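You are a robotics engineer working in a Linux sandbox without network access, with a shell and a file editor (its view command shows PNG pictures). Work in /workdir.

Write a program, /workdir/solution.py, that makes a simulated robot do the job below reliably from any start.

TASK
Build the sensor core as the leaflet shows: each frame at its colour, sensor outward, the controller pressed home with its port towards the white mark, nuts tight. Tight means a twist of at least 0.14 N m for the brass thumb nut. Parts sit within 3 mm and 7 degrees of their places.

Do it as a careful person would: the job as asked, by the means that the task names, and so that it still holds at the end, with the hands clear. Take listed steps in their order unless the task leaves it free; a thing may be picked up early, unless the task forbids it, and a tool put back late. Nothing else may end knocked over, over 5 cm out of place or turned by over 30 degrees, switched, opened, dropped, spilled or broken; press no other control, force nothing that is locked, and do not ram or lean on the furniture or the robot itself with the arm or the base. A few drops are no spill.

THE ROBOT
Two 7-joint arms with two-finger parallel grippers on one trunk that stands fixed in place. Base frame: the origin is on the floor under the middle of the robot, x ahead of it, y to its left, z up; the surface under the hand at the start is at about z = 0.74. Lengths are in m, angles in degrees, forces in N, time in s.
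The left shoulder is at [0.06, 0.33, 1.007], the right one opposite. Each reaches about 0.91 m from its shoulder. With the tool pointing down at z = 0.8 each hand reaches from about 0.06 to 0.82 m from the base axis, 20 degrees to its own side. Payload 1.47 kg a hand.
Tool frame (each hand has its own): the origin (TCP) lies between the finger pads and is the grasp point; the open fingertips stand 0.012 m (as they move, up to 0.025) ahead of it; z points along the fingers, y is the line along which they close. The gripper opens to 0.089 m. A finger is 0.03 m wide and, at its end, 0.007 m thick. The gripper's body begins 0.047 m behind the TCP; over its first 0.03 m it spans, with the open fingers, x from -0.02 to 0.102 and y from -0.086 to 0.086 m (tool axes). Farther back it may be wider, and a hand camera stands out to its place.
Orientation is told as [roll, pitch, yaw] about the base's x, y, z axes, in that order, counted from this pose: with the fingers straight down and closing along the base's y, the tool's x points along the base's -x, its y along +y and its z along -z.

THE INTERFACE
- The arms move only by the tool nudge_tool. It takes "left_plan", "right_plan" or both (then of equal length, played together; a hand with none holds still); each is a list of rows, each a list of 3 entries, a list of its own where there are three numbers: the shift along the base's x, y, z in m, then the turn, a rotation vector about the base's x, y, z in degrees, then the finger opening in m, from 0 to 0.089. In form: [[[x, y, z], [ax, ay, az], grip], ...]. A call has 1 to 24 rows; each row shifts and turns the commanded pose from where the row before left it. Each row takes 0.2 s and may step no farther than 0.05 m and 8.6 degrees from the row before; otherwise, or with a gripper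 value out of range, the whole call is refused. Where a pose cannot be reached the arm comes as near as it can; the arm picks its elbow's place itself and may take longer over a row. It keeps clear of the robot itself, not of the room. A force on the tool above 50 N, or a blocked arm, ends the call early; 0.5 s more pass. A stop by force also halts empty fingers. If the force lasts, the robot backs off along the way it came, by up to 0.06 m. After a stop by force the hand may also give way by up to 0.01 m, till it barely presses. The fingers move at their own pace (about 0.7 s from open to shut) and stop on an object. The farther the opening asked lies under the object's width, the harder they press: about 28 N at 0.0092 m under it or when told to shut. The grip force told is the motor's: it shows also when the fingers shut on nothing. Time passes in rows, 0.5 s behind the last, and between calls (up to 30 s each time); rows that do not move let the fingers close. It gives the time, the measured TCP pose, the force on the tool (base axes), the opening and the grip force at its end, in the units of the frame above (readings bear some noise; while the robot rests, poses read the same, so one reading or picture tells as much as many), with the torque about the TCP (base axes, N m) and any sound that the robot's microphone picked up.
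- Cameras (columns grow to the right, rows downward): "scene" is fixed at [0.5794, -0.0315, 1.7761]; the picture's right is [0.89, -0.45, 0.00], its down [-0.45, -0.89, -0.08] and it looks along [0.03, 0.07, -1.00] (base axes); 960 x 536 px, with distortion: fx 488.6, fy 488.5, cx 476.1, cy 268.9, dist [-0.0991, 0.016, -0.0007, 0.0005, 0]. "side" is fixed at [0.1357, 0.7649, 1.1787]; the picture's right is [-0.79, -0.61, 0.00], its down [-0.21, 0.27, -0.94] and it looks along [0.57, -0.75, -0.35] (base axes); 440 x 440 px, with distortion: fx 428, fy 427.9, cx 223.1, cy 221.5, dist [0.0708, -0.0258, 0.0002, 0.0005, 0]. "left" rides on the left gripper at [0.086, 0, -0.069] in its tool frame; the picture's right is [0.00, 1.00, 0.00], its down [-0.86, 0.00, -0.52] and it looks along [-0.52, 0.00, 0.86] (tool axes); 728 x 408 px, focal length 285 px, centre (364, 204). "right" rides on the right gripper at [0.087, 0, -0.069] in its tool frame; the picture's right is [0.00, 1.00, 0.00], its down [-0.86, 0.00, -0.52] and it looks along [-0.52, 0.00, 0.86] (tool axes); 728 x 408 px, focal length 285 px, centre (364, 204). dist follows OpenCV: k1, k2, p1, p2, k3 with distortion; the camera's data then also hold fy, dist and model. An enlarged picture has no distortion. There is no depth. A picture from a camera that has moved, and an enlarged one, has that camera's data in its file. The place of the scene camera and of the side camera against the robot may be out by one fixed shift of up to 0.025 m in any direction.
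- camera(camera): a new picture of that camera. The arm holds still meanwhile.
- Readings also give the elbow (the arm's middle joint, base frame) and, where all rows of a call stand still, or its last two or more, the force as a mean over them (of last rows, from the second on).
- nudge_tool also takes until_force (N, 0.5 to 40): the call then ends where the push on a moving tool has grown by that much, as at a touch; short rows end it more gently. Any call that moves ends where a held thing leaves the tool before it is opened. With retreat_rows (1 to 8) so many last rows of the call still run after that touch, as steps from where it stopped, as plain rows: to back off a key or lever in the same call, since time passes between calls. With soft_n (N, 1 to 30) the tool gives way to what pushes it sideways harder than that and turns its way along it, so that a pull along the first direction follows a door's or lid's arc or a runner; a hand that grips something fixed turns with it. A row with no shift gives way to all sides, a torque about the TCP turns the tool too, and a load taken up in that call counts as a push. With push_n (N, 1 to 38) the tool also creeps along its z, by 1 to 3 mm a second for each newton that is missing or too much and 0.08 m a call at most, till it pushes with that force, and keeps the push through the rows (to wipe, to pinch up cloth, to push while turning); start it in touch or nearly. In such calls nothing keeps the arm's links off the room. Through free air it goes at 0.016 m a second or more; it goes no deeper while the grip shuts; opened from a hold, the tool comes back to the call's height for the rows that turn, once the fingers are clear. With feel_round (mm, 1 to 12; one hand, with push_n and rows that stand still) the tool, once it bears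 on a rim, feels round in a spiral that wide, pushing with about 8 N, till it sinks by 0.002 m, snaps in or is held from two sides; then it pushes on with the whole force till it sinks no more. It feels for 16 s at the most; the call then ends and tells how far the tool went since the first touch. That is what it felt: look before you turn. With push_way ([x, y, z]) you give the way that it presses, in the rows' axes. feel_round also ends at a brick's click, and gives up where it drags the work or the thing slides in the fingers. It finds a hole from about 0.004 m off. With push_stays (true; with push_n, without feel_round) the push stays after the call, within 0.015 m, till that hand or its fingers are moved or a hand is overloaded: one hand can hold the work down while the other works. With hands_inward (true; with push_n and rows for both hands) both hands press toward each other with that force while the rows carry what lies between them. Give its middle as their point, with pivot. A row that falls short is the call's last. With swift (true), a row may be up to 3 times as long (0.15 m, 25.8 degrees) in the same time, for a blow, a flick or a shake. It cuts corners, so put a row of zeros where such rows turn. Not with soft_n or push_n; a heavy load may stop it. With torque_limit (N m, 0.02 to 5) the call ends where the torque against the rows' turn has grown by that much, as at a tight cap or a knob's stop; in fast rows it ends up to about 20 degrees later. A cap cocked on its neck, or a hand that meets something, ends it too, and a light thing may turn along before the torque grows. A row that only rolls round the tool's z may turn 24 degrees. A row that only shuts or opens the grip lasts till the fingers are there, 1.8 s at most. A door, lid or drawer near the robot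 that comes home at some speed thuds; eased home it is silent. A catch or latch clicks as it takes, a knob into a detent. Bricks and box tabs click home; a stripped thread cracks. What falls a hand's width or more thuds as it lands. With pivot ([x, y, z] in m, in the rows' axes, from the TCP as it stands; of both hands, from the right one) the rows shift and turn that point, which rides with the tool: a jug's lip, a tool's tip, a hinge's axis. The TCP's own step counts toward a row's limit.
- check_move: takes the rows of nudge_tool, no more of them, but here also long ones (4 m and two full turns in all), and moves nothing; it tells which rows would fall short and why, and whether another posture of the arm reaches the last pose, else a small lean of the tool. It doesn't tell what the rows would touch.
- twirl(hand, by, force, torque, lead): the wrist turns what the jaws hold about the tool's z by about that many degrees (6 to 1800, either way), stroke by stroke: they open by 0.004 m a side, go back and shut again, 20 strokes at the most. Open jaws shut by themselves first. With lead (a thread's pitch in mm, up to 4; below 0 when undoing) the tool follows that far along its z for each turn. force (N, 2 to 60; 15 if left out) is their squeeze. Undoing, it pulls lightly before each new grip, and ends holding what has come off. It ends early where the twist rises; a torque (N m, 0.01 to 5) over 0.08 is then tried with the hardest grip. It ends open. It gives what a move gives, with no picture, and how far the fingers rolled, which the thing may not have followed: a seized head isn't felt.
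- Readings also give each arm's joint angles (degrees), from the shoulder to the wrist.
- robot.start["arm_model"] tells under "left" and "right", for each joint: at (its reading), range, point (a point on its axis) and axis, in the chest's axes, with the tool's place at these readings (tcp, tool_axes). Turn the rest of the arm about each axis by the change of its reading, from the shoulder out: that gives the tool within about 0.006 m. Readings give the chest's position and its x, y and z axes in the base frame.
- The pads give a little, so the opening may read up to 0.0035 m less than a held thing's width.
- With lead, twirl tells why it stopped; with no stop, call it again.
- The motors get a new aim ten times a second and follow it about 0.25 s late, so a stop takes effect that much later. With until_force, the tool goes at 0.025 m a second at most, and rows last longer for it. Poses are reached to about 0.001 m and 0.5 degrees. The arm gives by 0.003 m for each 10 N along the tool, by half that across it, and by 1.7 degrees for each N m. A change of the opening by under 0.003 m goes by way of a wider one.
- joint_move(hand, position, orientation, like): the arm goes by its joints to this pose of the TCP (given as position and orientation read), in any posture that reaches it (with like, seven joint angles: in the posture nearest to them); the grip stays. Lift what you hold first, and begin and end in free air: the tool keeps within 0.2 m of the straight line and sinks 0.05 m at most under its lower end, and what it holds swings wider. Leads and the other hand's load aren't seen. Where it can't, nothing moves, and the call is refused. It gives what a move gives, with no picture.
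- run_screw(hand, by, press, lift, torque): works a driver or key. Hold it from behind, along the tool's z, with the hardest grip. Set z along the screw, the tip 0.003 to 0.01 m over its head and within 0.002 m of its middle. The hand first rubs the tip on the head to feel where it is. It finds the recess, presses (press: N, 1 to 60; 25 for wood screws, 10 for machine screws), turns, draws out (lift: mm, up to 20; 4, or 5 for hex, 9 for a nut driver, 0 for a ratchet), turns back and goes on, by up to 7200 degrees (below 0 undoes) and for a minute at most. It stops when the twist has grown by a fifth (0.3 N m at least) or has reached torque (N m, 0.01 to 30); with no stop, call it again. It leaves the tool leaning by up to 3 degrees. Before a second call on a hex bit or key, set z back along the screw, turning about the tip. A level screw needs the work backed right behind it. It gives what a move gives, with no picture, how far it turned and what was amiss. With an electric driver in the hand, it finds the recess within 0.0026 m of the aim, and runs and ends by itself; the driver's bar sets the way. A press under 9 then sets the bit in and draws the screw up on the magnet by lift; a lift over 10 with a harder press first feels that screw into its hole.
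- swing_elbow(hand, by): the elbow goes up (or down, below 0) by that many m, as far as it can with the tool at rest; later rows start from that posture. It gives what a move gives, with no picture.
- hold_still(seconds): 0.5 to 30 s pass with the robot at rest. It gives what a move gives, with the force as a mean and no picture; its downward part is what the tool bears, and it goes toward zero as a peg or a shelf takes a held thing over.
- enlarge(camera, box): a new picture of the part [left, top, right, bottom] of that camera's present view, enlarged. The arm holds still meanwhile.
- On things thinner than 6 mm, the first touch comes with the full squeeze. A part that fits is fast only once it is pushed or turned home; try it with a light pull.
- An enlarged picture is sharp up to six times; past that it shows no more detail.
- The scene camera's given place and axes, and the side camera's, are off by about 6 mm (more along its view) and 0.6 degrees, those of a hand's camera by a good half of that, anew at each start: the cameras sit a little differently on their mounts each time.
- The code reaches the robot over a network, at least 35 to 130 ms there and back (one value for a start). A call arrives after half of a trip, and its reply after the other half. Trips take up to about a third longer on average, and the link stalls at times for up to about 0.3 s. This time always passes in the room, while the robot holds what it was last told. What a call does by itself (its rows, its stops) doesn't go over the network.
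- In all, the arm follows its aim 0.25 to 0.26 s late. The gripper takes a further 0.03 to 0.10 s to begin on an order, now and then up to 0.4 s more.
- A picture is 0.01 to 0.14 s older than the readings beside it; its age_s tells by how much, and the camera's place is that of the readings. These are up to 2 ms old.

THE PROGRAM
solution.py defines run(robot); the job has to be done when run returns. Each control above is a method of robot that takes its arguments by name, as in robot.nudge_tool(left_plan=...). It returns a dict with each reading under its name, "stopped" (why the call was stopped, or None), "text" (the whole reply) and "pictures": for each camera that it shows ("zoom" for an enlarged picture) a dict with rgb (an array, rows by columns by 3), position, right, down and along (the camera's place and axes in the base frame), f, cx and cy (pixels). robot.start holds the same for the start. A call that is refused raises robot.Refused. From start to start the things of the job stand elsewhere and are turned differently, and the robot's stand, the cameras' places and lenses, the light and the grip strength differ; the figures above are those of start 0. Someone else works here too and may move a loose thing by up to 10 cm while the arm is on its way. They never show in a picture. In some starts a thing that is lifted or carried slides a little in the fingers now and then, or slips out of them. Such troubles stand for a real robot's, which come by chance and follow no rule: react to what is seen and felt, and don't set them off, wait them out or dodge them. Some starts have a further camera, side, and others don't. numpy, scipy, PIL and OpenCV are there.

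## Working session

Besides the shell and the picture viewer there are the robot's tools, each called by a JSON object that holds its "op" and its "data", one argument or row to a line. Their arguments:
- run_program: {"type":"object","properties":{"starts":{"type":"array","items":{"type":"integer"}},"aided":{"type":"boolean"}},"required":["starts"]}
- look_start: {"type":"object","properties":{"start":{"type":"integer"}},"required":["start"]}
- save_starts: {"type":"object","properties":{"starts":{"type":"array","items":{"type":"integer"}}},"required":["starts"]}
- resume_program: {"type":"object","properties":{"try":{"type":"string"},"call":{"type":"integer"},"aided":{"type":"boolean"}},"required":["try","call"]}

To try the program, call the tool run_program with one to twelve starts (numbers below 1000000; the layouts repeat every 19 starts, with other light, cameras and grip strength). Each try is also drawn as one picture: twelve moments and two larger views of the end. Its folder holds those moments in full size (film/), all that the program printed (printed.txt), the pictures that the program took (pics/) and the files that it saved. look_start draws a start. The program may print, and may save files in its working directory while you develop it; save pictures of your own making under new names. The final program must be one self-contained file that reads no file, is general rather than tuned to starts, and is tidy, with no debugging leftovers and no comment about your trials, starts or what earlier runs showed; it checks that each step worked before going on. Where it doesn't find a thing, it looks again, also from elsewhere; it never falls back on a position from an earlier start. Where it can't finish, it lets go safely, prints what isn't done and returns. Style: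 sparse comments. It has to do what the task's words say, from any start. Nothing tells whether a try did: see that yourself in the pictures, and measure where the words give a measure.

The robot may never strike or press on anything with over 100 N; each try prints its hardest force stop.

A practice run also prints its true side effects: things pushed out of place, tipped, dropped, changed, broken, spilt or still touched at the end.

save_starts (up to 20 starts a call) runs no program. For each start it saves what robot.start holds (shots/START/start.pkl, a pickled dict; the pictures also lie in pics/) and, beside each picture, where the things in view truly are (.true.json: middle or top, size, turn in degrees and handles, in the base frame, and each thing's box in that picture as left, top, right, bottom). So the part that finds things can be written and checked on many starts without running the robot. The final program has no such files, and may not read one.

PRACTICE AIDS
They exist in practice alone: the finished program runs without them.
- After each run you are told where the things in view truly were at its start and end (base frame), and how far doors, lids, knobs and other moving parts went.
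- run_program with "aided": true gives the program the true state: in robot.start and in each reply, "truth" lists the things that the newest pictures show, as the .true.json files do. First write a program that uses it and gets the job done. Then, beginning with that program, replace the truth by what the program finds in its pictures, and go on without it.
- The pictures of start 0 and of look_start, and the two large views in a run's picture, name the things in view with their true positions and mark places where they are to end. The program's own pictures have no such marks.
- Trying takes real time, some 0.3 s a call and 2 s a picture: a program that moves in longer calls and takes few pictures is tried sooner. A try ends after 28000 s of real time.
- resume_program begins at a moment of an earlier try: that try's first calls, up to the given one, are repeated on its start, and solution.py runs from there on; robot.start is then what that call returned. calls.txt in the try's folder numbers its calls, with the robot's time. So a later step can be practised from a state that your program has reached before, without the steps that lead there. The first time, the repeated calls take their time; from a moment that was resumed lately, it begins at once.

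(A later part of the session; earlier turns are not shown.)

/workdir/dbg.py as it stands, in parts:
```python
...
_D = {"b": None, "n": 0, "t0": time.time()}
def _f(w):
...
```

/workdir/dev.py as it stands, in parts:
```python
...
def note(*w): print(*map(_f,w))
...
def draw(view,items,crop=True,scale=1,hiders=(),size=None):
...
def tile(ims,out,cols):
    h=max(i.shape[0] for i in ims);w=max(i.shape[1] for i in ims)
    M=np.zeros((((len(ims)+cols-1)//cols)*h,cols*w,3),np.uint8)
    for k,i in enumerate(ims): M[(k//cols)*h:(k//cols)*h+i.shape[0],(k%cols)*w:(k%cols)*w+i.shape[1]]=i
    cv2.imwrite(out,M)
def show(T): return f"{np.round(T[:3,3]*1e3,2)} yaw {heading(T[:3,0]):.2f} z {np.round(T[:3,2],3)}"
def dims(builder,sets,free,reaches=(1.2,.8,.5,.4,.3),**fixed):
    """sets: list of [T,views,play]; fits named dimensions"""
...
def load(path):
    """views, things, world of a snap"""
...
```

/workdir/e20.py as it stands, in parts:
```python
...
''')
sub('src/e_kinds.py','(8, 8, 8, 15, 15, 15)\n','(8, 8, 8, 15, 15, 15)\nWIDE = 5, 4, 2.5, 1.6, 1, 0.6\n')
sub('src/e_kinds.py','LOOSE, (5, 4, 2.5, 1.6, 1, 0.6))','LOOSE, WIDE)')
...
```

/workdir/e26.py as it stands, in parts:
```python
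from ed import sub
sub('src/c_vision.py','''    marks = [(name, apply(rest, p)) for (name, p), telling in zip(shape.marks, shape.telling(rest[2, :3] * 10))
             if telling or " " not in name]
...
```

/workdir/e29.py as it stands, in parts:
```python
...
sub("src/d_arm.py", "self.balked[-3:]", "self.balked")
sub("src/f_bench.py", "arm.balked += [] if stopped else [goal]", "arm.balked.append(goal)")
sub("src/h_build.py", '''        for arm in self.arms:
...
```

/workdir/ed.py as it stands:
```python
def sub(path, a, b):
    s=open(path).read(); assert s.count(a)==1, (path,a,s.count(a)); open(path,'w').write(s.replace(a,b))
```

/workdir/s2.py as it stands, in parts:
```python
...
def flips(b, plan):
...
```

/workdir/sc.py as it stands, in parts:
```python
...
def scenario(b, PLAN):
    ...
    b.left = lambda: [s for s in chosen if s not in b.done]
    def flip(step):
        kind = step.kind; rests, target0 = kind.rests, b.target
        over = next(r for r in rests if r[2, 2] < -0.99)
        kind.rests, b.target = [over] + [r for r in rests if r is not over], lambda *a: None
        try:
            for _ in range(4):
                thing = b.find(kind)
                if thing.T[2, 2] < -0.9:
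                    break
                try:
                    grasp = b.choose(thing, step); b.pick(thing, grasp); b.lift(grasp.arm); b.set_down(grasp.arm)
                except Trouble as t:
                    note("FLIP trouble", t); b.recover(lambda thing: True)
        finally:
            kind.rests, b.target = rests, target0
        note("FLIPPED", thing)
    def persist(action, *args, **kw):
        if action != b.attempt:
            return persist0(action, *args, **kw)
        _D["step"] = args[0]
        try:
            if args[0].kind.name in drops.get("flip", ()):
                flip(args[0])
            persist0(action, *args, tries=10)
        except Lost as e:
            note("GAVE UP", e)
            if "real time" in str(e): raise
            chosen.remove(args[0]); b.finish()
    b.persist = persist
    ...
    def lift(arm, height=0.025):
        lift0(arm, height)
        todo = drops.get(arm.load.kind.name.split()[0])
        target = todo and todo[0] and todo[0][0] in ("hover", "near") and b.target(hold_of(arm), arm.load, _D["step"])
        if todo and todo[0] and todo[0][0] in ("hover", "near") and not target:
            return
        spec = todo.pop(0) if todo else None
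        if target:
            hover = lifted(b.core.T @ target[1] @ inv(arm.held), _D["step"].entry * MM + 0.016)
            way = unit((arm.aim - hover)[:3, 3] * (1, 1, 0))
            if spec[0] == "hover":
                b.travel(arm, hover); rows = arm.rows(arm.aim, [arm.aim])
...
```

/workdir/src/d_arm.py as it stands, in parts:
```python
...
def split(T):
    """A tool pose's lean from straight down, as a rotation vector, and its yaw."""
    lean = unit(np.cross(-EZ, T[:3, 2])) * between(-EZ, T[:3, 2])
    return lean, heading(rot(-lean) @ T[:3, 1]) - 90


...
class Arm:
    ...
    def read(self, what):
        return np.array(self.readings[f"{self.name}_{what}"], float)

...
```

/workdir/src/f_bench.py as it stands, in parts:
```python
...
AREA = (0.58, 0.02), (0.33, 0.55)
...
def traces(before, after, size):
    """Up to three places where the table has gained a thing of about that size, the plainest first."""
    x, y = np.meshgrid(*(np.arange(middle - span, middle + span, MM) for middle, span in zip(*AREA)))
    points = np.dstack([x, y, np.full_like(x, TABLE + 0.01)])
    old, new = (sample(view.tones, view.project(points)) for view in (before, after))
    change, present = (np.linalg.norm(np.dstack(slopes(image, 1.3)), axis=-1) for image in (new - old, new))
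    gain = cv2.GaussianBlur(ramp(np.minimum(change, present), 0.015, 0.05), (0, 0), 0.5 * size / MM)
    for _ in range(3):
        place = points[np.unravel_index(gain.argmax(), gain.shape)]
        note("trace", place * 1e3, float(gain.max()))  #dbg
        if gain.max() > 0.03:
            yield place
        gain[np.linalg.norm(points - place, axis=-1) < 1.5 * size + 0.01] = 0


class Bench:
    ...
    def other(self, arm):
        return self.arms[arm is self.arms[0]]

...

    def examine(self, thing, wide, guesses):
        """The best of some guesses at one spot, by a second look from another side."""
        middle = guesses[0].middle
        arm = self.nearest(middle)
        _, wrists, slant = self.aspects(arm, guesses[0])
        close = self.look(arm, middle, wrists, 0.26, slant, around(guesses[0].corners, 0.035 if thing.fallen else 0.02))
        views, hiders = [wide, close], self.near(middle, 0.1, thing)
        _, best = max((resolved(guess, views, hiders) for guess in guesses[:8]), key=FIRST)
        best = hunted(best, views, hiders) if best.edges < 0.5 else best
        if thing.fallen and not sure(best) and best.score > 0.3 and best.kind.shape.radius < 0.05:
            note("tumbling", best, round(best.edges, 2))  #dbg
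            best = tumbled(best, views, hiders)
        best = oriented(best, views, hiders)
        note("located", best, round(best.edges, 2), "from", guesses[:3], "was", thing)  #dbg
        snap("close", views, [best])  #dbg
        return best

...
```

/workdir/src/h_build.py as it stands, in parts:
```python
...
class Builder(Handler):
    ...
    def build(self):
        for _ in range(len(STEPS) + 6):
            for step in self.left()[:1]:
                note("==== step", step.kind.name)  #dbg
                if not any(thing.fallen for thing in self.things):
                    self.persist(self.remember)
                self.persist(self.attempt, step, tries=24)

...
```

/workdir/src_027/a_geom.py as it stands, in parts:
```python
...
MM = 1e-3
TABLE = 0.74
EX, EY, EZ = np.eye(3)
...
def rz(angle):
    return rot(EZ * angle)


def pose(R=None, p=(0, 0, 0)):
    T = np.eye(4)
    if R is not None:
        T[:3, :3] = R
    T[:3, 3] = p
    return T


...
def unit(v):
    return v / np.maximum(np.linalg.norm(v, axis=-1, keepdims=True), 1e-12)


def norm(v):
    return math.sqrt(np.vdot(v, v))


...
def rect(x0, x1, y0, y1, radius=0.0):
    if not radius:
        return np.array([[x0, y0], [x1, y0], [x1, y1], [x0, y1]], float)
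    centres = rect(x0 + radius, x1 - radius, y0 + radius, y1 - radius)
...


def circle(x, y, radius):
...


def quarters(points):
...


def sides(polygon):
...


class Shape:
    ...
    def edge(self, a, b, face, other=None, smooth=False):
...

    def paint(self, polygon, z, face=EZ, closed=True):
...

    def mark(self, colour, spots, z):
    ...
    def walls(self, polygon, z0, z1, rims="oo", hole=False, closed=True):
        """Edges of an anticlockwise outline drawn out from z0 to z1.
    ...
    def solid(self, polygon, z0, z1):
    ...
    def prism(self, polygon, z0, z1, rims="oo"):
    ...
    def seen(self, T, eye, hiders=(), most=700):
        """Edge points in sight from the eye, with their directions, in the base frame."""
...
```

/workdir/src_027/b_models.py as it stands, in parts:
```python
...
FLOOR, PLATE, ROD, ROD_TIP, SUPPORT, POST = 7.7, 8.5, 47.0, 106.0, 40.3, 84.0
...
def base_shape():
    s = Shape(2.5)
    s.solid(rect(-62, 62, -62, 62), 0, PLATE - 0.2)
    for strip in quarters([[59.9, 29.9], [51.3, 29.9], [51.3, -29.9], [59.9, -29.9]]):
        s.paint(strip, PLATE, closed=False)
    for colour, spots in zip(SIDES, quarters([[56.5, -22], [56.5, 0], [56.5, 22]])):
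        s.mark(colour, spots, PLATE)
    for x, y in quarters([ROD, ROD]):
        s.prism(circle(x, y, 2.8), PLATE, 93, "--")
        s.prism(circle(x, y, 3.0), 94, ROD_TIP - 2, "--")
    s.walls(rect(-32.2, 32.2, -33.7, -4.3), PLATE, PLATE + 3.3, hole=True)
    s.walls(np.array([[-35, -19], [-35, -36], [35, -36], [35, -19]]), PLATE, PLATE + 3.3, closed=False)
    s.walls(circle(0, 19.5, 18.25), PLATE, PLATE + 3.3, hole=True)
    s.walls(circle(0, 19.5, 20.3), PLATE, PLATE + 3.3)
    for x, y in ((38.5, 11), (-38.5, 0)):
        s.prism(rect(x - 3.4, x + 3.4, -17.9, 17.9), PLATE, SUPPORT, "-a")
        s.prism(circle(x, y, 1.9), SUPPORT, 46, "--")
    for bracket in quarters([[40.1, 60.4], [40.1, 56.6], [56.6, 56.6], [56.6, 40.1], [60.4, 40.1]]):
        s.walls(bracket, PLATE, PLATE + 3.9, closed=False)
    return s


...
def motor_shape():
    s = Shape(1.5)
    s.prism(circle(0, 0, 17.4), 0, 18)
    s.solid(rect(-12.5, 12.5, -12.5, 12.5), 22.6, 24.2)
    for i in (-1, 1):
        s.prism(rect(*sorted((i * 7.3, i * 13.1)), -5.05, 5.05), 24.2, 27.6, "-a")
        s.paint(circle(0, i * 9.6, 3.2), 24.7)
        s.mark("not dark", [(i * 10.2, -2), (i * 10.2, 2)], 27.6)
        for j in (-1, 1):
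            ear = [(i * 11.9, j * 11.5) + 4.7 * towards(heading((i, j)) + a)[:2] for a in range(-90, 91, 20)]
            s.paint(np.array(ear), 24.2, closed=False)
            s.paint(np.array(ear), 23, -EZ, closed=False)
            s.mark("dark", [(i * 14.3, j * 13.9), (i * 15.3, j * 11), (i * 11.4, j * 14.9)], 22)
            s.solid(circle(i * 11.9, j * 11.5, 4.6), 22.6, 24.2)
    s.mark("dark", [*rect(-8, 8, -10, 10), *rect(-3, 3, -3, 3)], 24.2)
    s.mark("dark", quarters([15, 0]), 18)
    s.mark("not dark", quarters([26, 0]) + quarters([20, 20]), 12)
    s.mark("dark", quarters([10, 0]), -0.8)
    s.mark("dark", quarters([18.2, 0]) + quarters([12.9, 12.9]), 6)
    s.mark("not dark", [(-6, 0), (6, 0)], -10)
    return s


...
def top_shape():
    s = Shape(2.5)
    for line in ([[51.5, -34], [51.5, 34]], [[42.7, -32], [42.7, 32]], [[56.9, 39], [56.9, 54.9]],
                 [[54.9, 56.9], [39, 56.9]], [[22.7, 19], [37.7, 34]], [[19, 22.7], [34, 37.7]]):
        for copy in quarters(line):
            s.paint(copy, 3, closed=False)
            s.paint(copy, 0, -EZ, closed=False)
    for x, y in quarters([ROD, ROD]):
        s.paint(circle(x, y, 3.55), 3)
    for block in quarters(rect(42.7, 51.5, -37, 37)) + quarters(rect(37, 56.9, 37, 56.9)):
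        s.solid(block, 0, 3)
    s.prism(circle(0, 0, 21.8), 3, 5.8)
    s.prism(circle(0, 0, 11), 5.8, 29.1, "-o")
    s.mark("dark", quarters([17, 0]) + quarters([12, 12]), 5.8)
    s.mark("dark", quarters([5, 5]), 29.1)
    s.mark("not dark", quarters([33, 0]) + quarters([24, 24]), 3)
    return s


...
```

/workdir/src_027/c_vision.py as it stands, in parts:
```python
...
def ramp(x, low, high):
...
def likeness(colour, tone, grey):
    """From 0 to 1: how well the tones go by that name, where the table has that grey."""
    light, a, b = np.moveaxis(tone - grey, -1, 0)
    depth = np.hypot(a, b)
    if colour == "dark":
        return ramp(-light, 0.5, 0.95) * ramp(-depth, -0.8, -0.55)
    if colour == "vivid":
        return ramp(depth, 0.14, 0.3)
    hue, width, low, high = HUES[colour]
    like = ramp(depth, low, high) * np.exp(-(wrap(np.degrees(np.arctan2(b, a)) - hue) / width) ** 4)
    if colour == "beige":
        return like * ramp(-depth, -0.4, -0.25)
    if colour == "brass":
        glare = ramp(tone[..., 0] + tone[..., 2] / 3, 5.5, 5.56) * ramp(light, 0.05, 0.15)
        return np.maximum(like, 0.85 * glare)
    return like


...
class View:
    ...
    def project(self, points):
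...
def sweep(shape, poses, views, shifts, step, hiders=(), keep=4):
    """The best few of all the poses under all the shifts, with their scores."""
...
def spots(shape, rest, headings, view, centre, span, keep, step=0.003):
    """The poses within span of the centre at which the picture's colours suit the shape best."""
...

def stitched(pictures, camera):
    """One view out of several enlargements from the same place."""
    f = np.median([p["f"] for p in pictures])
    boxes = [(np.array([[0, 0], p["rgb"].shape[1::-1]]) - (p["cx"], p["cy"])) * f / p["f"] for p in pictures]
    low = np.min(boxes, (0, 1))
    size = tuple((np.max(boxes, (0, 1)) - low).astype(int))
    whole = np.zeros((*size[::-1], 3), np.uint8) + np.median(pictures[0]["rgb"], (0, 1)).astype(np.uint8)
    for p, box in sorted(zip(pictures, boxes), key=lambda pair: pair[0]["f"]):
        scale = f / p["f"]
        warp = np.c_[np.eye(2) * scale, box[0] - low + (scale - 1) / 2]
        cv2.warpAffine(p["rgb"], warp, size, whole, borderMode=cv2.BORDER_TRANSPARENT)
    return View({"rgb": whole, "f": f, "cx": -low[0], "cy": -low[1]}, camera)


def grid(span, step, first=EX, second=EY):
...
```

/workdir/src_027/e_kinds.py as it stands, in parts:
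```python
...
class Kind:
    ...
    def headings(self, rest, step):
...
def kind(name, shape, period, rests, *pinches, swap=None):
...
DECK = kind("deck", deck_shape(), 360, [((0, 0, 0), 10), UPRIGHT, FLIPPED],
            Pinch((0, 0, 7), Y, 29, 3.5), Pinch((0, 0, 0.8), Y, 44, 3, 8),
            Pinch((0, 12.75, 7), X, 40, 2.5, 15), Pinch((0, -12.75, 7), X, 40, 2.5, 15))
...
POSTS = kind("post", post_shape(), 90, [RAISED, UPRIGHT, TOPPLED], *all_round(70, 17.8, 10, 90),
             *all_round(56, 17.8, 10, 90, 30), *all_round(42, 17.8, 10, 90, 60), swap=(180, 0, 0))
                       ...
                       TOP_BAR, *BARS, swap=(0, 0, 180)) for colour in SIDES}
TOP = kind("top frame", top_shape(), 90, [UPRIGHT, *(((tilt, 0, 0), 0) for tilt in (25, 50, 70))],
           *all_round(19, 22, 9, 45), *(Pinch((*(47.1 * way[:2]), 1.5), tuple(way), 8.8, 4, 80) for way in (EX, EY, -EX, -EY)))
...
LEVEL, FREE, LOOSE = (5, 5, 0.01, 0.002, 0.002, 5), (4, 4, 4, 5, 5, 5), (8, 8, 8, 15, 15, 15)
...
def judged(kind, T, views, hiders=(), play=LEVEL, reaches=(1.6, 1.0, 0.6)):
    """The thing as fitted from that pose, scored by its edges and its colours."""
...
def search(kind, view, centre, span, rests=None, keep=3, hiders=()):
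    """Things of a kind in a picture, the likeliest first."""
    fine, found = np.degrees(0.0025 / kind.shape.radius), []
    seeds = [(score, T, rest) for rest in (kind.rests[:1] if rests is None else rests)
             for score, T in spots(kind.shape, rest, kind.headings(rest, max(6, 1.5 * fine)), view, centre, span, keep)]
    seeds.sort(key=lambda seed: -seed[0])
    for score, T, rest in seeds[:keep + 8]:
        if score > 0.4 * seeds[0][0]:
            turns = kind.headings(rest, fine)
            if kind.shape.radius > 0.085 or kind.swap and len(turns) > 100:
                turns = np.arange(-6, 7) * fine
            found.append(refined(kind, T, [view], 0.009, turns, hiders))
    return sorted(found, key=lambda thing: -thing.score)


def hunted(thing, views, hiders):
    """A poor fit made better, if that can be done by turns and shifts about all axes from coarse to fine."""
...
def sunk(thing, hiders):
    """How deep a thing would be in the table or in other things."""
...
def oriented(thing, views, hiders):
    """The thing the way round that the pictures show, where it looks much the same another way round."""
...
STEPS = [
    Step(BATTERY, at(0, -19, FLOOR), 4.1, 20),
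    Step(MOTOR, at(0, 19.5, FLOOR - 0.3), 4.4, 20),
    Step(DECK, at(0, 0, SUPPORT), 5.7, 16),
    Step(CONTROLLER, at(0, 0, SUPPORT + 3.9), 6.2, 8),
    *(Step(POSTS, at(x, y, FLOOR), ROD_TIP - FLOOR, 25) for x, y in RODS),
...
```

View /workdir/v/a.jpg

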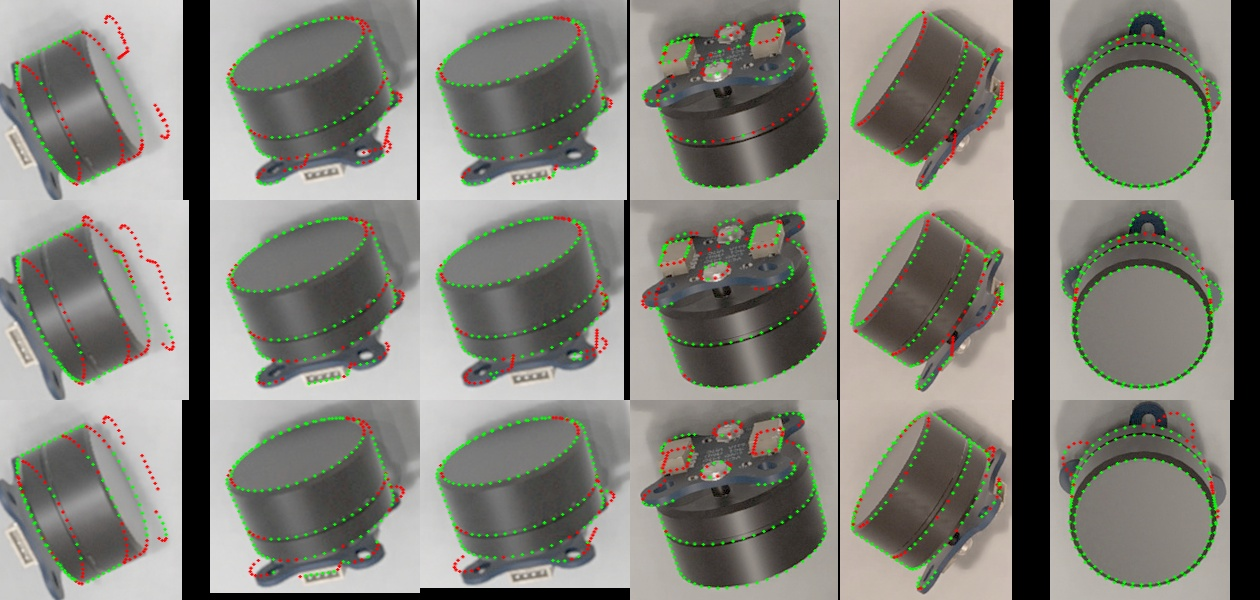

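```bash
cd /workdir && cat > e30.py <<'E'
from ed import sub
p = "src/b_models.py"
sub(p, '''    s.prism(circle(0, 0, 17.4), 0, 18)
''', '''    s.solid(circle(0, 0, 17.3), 0.1, 18.1)
    s.walls(circle(0, 0, 17.3), 1.2, 18.1)
    s.paint(circle(0, 0, 16.1), 0.3, -EZ)
    for a, b in sides(circle(0, 0, 17.3)):
        s.edge([*a, 12.4], [*b, 12.4], unit(np.r_[a + b, 0]))
''')
sub(p, "-5.05, 5.05), 24.2, 27.6,", "-5.1, 5.1), 23.9, 27.3,")
sub(p, "s.paint(np.array(ear), 24.2, closed=False)", "s.paint(np.array(ear), 23.9, closed=False)")
sub(p, "s.paint(np.array(ear), 23, -EZ, closed=False)", "s.paint(np.array(ear), 22.7, -EZ, closed=False)")
sub(p, "s.solid(rect(-12.5, 12.5, -12.5, 12.5), 22.6, 24.2)", "s.solid(rect(-12.5, 12.5, -12.5, 12.5), 22.6, 23.9)")
sub(p, "4.6), 22.6, 24.2)", "4.6), 22.6, 23.9)")
sub(p, "s.solid(circle(0, 0, 17.3), 0.1, 18.1)", "s.solid(circle(0, 0, 17.3), 0, 18.1)")
E
python3 e30.py; python3 t52.py 026_start5/k046 026_start5/k050 026_start5/k058 026_start5/k060 025_start11/k024 025_start11/k042 025_start11/k029 025_start5/k071; ./lg 026_start7 | grep -n "top frame" | cut -c1-230 | head -24; python3 - <<'E'
from dev import *
import subprocess
v,_,w=load('runs/026_start7/k079_wide.pkl')
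u=v[0].project(np.array([.658,.159,.76])).astype(int)
im=v[0].rgb[max(0,u[1]-110):u[1]+110,max(0,u[0]-130):u[0]+130,::-1]
cv2.imwrite('v/a.jpg',cv2.resize(im,None,fx=2.6,fy=2.6,interpolation=cv2.INTER_CUBIC))
E
```

```text
026_start5/k046 was <motor (408.6,-52.5,756.3|-96.5 t111.9) s0.00> now <motor (428.1,-47.0,757.3|-78.2 t89.6) s0.49> e0.43 sure False tumbled 23s
026_start5/k050 was <motor (408.9,-51.8,758.0|-15.6 t113.0) s0.00> now <motor (428.3,-47.3,756.7|-71.5 t90.7) s0.54> e0.49 sure False tumbled 24s
026_start5/k058 was <motor (426.9,-46.4,755.9|106.3 t88.1) s0.00> now <motor (427.7,-46.4,756.9|-72.3 t90.5) s0.63> e0.50 sure False tumbled 25s
026_start5/k060 was <motor (427.1,-46.5,755.7|110.5 t88.8) s0.00> now <motor (428.5,-46.6,758.1|-75.1 t89.9) s0.60> e0.48 sure False tumbled 24s
025_start11/k024 was <motor (554.9,53.7,757.4|36.2 t90.0) s0.00> now <motor (555.1,53.5,757.3|36.0 t89.8) s0.63> e0.59 sure True tumbled 18s
025_start11/k042 was <motor (577.8,9.7,757.1|69.5 t90.6) s0.00> now <motor (577.6,9.8,757.2|44.3 t91.2) s0.64> e0.54 sure False tumbled 19s
025_start11/k029 was <motor (581.0,1.3,765.9|152.6 t179.7) s0.00> now <motor (581.1,1.3,767.5|146.9 t179.0) s0.72> e0.71 sure True  1s
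025_start5/k071 was <motor (410.6,115.1,768.0|116.3 t153.0) s0.00> now <motor (399.0,119.0,767.4|-104.4 t88.9) s0.60> e0.61 sure True  2s
4:6 #9 noticed <top frame (734.0,240.2,740.0|64.8) s0.69>
242:873 #684 [real 497 cpu 29] ==== step top frame
244:895 #698 located <top frame (734.8,246.1,740.8|65.4 t0.2) s0.74> 0.8 from [<top frame (735.1,246.4,740.0|65.4) s0.74>] was <top frame (732.9,244.1,740.0|66.3) s0.69>
255:918 #712 TROUBLE the top frame slipped out of the fingers
260:950 #730 located <top frame (594.3,28.1,818.1|45.1 t72.8) s0.23> 0.13 from [<top frame (618.9,31.9,793.5|43.1 t70.0) s0.39>] was <top frame (575.0,54.0,750.0|0.0) s1.00>
262:958 #733 located <top frame (555.1,73.5,734.4|80.7 t56.8) s0.28> 0.25 from [<top frame (542.3,64.2,764.0|101.9 t25.0) s0.27>] was <top frame (575.0,54.0,750.0|0.0) s1.00>
264:964 #736 located <top frame (536.0,-19.0,883.2|-91.7 t85.1) s0.22> 0.21 from [<top frame (541.3,8.8,858.6|-115.0 t50.0) s0.25>] was <top frame (575.0,54.0,750.0|0.0) s1.00>
268:983 #742 located <top frame (635.7,78.7,816.4|-175.6 t71.1) s0.39> 0.25 from [<top frame (645.5,82.8,793.5|179.7 t70.0) s0.28>] was <top frame (706.0,31.0,750.0|0.0) s1.00>
271:999 #752 noticed <top frame (317.7,-376.2,793.5|-38.6 t70.0) s0.47>
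273:1016 #758 located <top frame (225.4,-399.4,794.4|-0.1 t71.1) s0.17> 0.15 from [<top frame (218.9,-398.5,793.5|-1.4 t70.0) s0.41> <top frame (231.9,-396.0,783.6|-80.4 t50.0) s0.39> <top frame (204.8,-409.5,783.6|-78.5 t50.0) s0
275:1022 #761 located <top frame (303.3,-254.7,781.6|-88.6 t70.2) s0.59> 0.4 from [<top frame (305.4,-284.5,793.5|-91.6 t70.0) s0.31> <top frame (310.8,-262.0,793.5|-89.5 t70.0) s0.31>] was <top frame (317.7,-376.2,793.5|-38.6 t70
277:1028 #764 noticed <top frame (501.2,36.1,793.5|63.3 t70.0) s0.44>
279:1058 #772 noticed <top frame (261.0,-352.1,793.5|0.1 t70.0) s0.56>
281:1072 #778 located <top frame (174.4,-249.8,738.0|-99.1 t78.8) s0.50> 0.31 from [<top frame (184.5,-256.4,793.5|-90.0 t70.0) s0.58> <top frame (176.0,-277.2,793.5|-90.3 t70.0) s0.52>] was <top frame (261.0,-352.1,793.5|0.1 t70.
283:1076 #781 located <top frame (166.1,-238.5,839.6|-90.6 t89.5) s0.22> 0.19 from [<top frame (147.3,-272.3,793.5|-95.1 t70.0) s0.33>] was <top frame (261.0,-352.1,793.5|0.1 t70.0) s0.56>
285:1080 #784 located <top frame (273.2,-368.3,824.0|90.1 t84.8) s0.00> 0.33 from [<top frame (250.9,-385.0,783.6|90.0 t50.0) s0.28>] was <top frame (261.0,-352.1,793.5|0.1 t70.0) s0.56>
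287:1089 #788 noticed <top frame (480.1,-5.0,783.6|67.2 t50.0) s0.51>
289:1128 #803 noticed <top frame (718.6,-181.3,793.5|75.6 t70.0) s0.41>
291:1147 #809 located <top frame (787.5,-140.3,713.9|36.1 t65.5) s0.00> 0.05 from [<top frame (721.4,-143.2,793.5|36.5 t70.0) s0.27>] was <top frame (718.6,-181.3,793.5|75.6 t70.0) s0.41>
293:1180 #820 noticed <top frame (579.1,-89.0,783.6|146.5 t50.0) s0.47>
295:1208 #826 noticed <top frame (299.0,-382.8,793.5|-91.5 t70.0) s0.56>
297:1224 #832 located <top frame (222.8,-397.1,793.4|0.7 t70.7) s0.12> 0.16 from [<top frame (219.1,-396.4,793.5|0.7 t70.0) s0.38>] was <top frame (299.0,-382.8,793.5|-91.5 t70.0) s0.56>
299:1228 #835 located <top frame (283.1,-235.8,723.2|-103.7 t71.2) s0.36> 0.43 from [<top frame (285.5,-259.3,793.5|-111.0 t70.0) s0.29>] was <top frame (299.0,-382.8,793.5|-91.5 t70.0) s0.56>
301:1241 #839 noticed <top frame (283.8,20.8,783.6|0.1 t50.0) s0.64>
```

View /workdir/v/a.jpg

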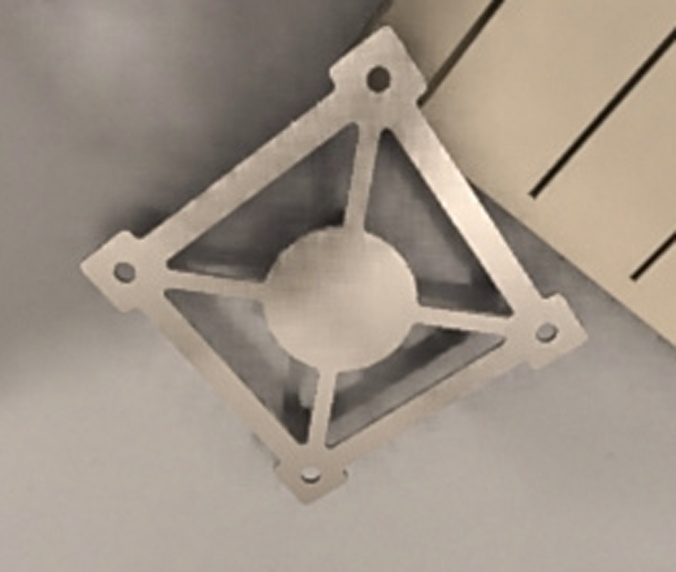

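```bash
cd /workdir && cat > e31.py <<'E'
from ed import sub
p = "src/b_models.py"
sub(p, '''    for x, y in quarters([ROD, ROD]):
        s.paint(circle(x, y, 3.55), 3)
''', '''    for x, y in quarters([ROD, ROD]):
        s.paint(circle(x, y, 3.55), 3)
        s.paint(circle(x, y, 3.55), 0, -EZ)
    s.paint(circle(0, 0, 24), 0, -EZ)
''')
sub(p, '''    s.mark("not dark", quarters([33, 0]) + quarters([24, 24]), 3)
''', '''    s.mark("not dark", quarters([33, 0]) + quarters([24, 24]), 3)
    s.mark("pale", quarters([8, 0]), 0)
''')
p = "src/c_vision.py"
sub(p, '''    if colour == "vivid":''', '''    if colour == "pale":
        return ramp(light, -0.95, -0.5) * ramp(-depth, -0.3, -0.14)
    if colour == "vivid":''')
sub(p, '''def stitched(''', '''def traced(shape, rest, headings, view, centre, span, keep):
    """Like spots, for a side that has only edges to go by; it keeps to the middle of a wide span."""
    span = min(np.max(span), 0.06)
    poses = [pose(rz(angle), (*centre[:2], TABLE) + shift) @ rest for angle in headings for shift in grid(span, 0.04)]
    return [(2 * score, T) for score, T in sweep(shape, poses, [view], grid(0.028, 0.004), 0.004, keep=keep)]


def stitched(''')
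p = "src/e_kinds.py"
sub(p, "for tilt in (25, 50, 70))],", "for tilt in (25, 50, 70, 150, 180))],")
sub(p, '''             for score, T in spots(kind.shape, rest, kind.headings(rest, max(6, 1.5 * fine)), view, centre, span, keep)]''',
'''             for seek in [traced if kind is TOP and rest[2, 2] < 0 else spots]
             for score, T in seek(kind.shape, rest, kind.headings(rest, max(6, 1.5 * fine)), view, centre, span, keep)]''')
E
python3 e31.py; cat > t59.py <<'E'
from dev import *
from dev import _f
v,_,w=load('runs/026_start7/k079_wide.pkl')
t0=time.time()
for rest in TOP.rests[-2:]:
    print([(round(s,2),_f(T)) for s,T in traced(TOP.shape,rest,TOP.headings(rest,6),v[0],np.array([.64,.14,.75]),.06,2)], time.time()-t0)
R=search(TOP,v[0],np.array([.64,.14,.75]),.06,TOP.rests,2)
print(_f(R[:4]),[round(r.edges,2) for r in R[:4]],time.time()-t0)
b=hunted(R[0],v,());print(_f(b),b.edges)
def disc(r=24.):
    s=top_shape(); n=len(s.rows); s.paint(circle(0,0,24)/24*r,0,-EZ); return s
dims(disc,[[b.T,v,FREE]],['r'],reaches=(2,1.2,.8,.5))
tile([draw(v[0],[R[0].body],size=(400,400)),draw(v[0],[b.body],size=(400,400))],'v/a.jpg',2)
E
python3 t59.py; ./lg 026_start7 | sed -n 254,272p | cut -c1-150; grep -n trace runs/026_start7/log.txt | head -5
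```

```text
[(np.float64(0.91), '(657.1,158.4,771.0|70.8 t150.0)'), (np.float64(0.88), '(658.1,157.0,771.0|165.2 t150.0)')] 0.6253983974456787
[(np.float64(1.03), '(660.0,160.0,769.1|73.1 t180.0)'), (np.float64(0.67), '(660.0,160.0,769.1|84.4 t180.0)')] 0.7855608463287354
[<top frame (658.8,159.7,769.1|165.1 t180.0) s0.76> <top frame (658.8,159.7,769.1|75.0 t180.0) s0.76> <top frame (657.9,158.9,771.0|69.1 t150.0) s0.56> <top frame (657.8,159.0,771.0|69.1 t150.0) s0.56>] [np.float64(0.7), np.float64(0.7), np.float64(0.36), np.float64(0.36)] 3.6743404865264893
<top frame (658.3,159.1,770.5|165.0 t179.8) s0.78> 0.7240582889637001
disc {'r': 24.03}
918 #712 DROPPED [near 0.02] 0
918 #712 TROUBLE the top frame slipped out of the fingers
923 #721 trace [660.0 156.0 750.0] 0.427
928 #724   snap k079_wide
928 #724 trace [575.0 54.0 750.0] 0.15
936 #727   snap k080_wide
950 #730 located <top frame (594.3,28.1,818.1|45.1 t72.8) s0.23> 0.13 from [<top frame (618.9,31.9,793.5|43.1 t70.0) s0.39>] was <top frame (575.0,54.
950 #730   snap k081_close
958 #733 located <top frame (555.1,73.5,734.4|80.7 t56.8) s0.28> 0.25 from [<top frame (542.3,64.2,764.0|101.9 t25.0) s0.27>] was <top frame (575.0,54
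958 #733   snap k082_close
964 #736 located <top frame (536.0,-19.0,883.2|-91.7 t85.1) s0.22> 0.21 from [<top frame (541.3,8.8,858.6|-115.0 t50.0) s0.25>] was <top frame (575.0,
964 #736   snap k083_close
964 #736 trace [706.0 31.0 750.0] 0.0514
973 #739   snap k084_wide
983 #742 located <top frame (635.7,78.7,816.4|-175.6 t71.1) s0.39> 0.25 from [<top frame (645.5,82.8,793.5|179.7 t70.0) s0.28>] was <top frame (706.0,
983 #742   snap k085_close
990 #745   snap k086_wide
999 #752 noticed <top frame (317.7,-376.2,793.5|-38.6 t70.0) s0.47>
1009 #755   snap k088_wide
412:923 #721 trace [660.0 156.0 750.0] 0.427
414:928 #724 trace [575.0 54.0 750.0] 0.15
422:964 #736 trace [706.0 31.0 750.0] 0.0514
859:4327 #2002 trace [531.0 -145.0 750.0] 0.819
883:4428 #2057 trace [395.0 -145.0 750.0] 0.924
```

View /workdir/v/a.jpg

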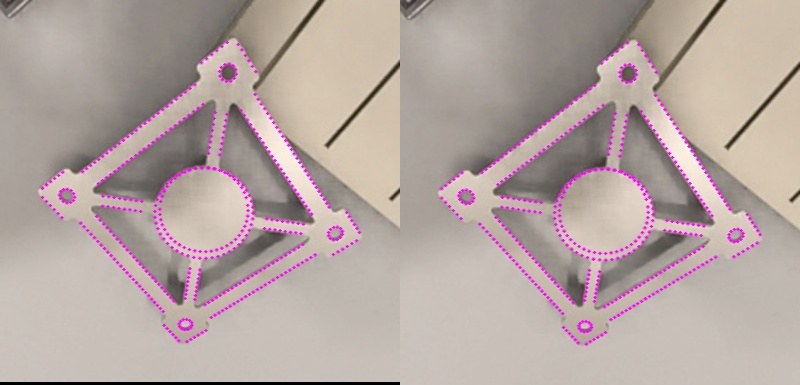

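```bash
cd /workdir && cat > e32.py <<'E'
from ed import sub
p = "src/b_models.py"
sub(p, '''    s.paint(circle(0, 0, 24), 0, -EZ)
''', '''    s.paint(circle(0, 0, 24), 0, -EZ)
    s.solid(circle(0, 0, 23.5), 0, 3)
''')
sub(p, 'quarters([8, 0]), 0)', 'quarters([8, 0]), -0.8)')
p = "src/f_bench.py"
sub(p, '''    """Up to three places where the table has gained a thing of about that size, the plainest first."""
    x, y = np.meshgrid(*(np.arange(middle - span, middle + span, MM) for middle, span in zip(*AREA)))
''', '''    """Up to four places where the table has gained a thing of about that size, the plainest first."""
    x, y = np.meshgrid(np.arange(0.17, 0.93, MM), np.arange(-0.55, 0.59, MM))
''')
sub(p, '''    gain = cv2.GaussianBlur(ramp(np.minimum(change, present), 0.015, 0.05), (0, 0), 0.5 * size / MM)
    for _ in range(3):''', '''    beside_arms = (x > 0.27) | (np.abs(y - 0.07) < 0.44)
    gain = cv2.GaussianBlur(beside_arms * ramp(np.minimum(change, present), 0.015, 0.05), (0, 0), 0.5 * size / MM)
    for _ in range(4):''')
sub(p, '''        best = oriented(best, views, hiders)
''', '''        best = oriented(best, views, hiders)
        best.score *= self.has_room(best, views, thing)
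''')
sub(p, '''    def examine(self''', '''    def has_room(self, seen, views, *but):
        """Whether a sighting is neither deep in the table nor in a loose part that the pictures still show."""
        others = (other for other in self.things if other not in but and other.kind.pinches and not other.seated
                  and max(sunk(seen, [other.body]), sunk(other, [seen.body])) > 0.005)
        return sunk(seen, []) < 0.005 and all(judged(other.kind, other.T, views).edges < 0.5 for other in others)

    def examine(self''')
E
python3 e32.py; ./mk; cat mc.py; time python3 mc.py top 12 2>&1 | tail -30 | cut -c1-250
```

```text
unused ['os']
"""python3 mc.py KIND N: random drops through the planner"""
import fake, copy, io, contextlib, multiprocessing as mp
from fake import *
from fake import _f
IDX=dict(battery=0,motor=1,deck=2,controller=3,post=5,blue=8,red=10,top=12,nut=14)
def job(a):
    name,seed=a;rng=np.random.default_rng(seed);n=seed%19
    r=Fake(n);b=B(r);r.b=b;b.world=W[n];b.picks=[];LOG.clear()
    b.survey();b.align_scene(b.core.T)
    site=b.core_site()
    if site is not None: b.core.T=site
    i=IDX[name];step=STEPS[i]
    for st in STEPS[:i]:
        t=b.loose(st.kind)[0];t.T=b.core.T@st.seat;t.seated=True
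    th=b.loose(step.kind)[0];m=th.middle;kind=th.kind
    rests={POSTS:[kind.rests[-1]],NUT:[kind.rests[0],kind.rests[2%len(kind.rests)],kind.rests[-1]]}.get(kind) or ([kind.rests[1],kind.rests[-1]] if 'frame' in kind.name and kind is not TOP else kind.rests[kind is DECK:])
    k=rng.integers(len(rests));rest=rests[k]
    while True:
        p=m+(b.core.middle-m)*rng.uniform(0,.9)+rng.normal(0,.04,3);th.T=pose(rz(rng.uniform(0,360)),(p[0],p[1],TABLE))@rest
        if b.clearance(apply(th.T,kind.shape.skin),th)>0 and not b.on_core(th) and min(kind.shape.gap(apply(inv(th.T)@o.T,o.kind.shape.skin)) for o in b.things if o is not th)>0: break
    th.score=.99;T0=th.T;t0=time.time();out=io.StringIO()
    try:
        with contextlib.redirect_stdout(out): b.persist(b.attempt,step,tries=7)
        res='ok'
    except Lost as e: res='LOST '+str(e)[:6]
    tr=set(out.getvalue().splitlines())
    return f"{res} {name} {seed} rest{k} {_f(T0)} cpu{time.time()-t0:.0f} room{r.minroom*1e3:.0f} j7 {r.j7:.0f} sag{r.sag*1e3:.0f} "+' '.join(b.picks)+(f" {[t[14:] for t in tr]}" if tr else '')
if __name__=='__main__':
    seeds=range(int(sys.argv[2])) if ',' not in sys.argv[2] else [int(s) for s in sys.argv[2].split(',') if s]
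    with mp.Pool(2) as p:
        for r in p.imap(job,[(k,s) for k in sys.argv[1].split(',') for s in seeds]): print(r,flush=True)
ok top 0 rest5 (738.5,244.7,769.1|-31.4 t180.0) cpu11 room24 j7 151 sag5 top:l125*(70,65) top:r
ok top 1 rest2 (609.8,136.5,783.6|-89.9 t50.0) cpu1 room26 j7 144 sag4 top:l45
ok top 2 rest5 (661.2,183.7,769.1|-97.7 t180.0) cpu14 room26 j7 157 sag4 top:l125*(70,65) top:r
ok top 3 rest4 (532.6,210.6,771.0|140.8 t150.0) cpu19 room29 j7 151 sag5 top:l135*(70,35) top:l
ok top 4 rest4 (675.0,219.3,771.0|135.5 t150.0) cpu13 room30 j7 161 sag3 top:l108*(70,52) top:l
ok top 5 rest4 (582.0,382.4,771.0|-56.1 t150.0) cpu13 room25 j7 165 sag6 top:l108*(70,52) top:l10
ok top 6 rest2 (691.0,79.8,783.6|3.2 t50.0) cpu1 room143 j7 144 sag4 top:r45
ok top 7 rest5 (787.8,225.1,769.1|109.1 t180.0) cpu7 room142 j7 166 sag3 top:l125*(70,65) top:l
ok top 8 rest4 (598.9,252.3,771.0|86.9 t150.0) cpu12 room30 j7 155 sag3 top:l108*(70,52) top:l
ok top 9 rest2 (740.1,431.0,783.6|-77.5 t50.0) cpu0 room27 j7 157 sag5 top:l45
ok top 10 rest4 (603.5,238.6,771.0|48.9 t150.0) cpu13 room26 j7 157 sag3 top:l108*(70,52) top:l
ok top 11 rest0 (621.7,122.5,740.0|-25.8) cpu0 room34 j7 156 sag0 top:l
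real	0m56.930s
user	1m47.336s
sys	0m0.284s
```

```bash
cd /workdir && python3 - <<'E'
s = open("sc.py").read()
s = s[s.index("    def flip(step)"):]
s = s.replace('''            if args[0].kind.name in drops.get("flip", ()):''', '''            _D["limit"] = min(total, time.time() - _D["t0"] + each)
            if args[0].kind.name in flips and rng.random() < flips[args[0].kind.name]:''')
s = s.replace("tries=10", "tries=24")
s = s.replace('''            if "real time" in str(e): raise
''', '''            print("GAVE UP", args[0].kind.name, e)
            if time.time() - _D["t0"] > total or args[0].kind in (DECK, POSTS, TOP): raise
''')
s = s.replace('''        todo = drops.get(arm.load.kind.name.split()[0])
''', '''        todo = []
        if arm.load is not b.core and rng.random() < chance.get(arm.load.kind.name.split()[0], chance[""]) and dropped.count(_D["step"]) < 2:
            way, r = norm((b.core.middle - arm.load.middle)[:2]), rng.random()
            todo = [(rng.uniform(0.15, 1), 0) if r < 0.45 else (1, rng.uniform(0.005, max(0.01, way - 0.05))) if r < 0.92 else ("hover", 0)]
            dropped.append(_D["step"])
''')
open("rnd.py", "w").write('''
def stress(b, chance, flips, total=2900, each=520, seed=0):
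    rng, dropped = np.random.default_rng(seed + int(abs(b.robot.start["right_position"][1]) * 1e4)), []
    chosen, persist0 = list(STEPS), b.persist
    b.left = lambda: [s for s in chosen if s not in b.done]
''' + s + '''
_print = print
def print(*w):
    note("PRINT", *w) if str(w[0]).startswith("Also") else None
    if not str(w[0]).startswith(("Trying", "Also")): _print(*w)
''')
E
cat rnd.py > s9.py; cat >> s9.py <<'E'
def only(b): stress(b, {"": 0.28, "top": 0.5, "motor": 0.5, "battery": 0.4, "deck": 0.4, "controller": 0.4}, {"top frame": 0.3})
E
./mk s9.py
```

```text
unused ['os']
```

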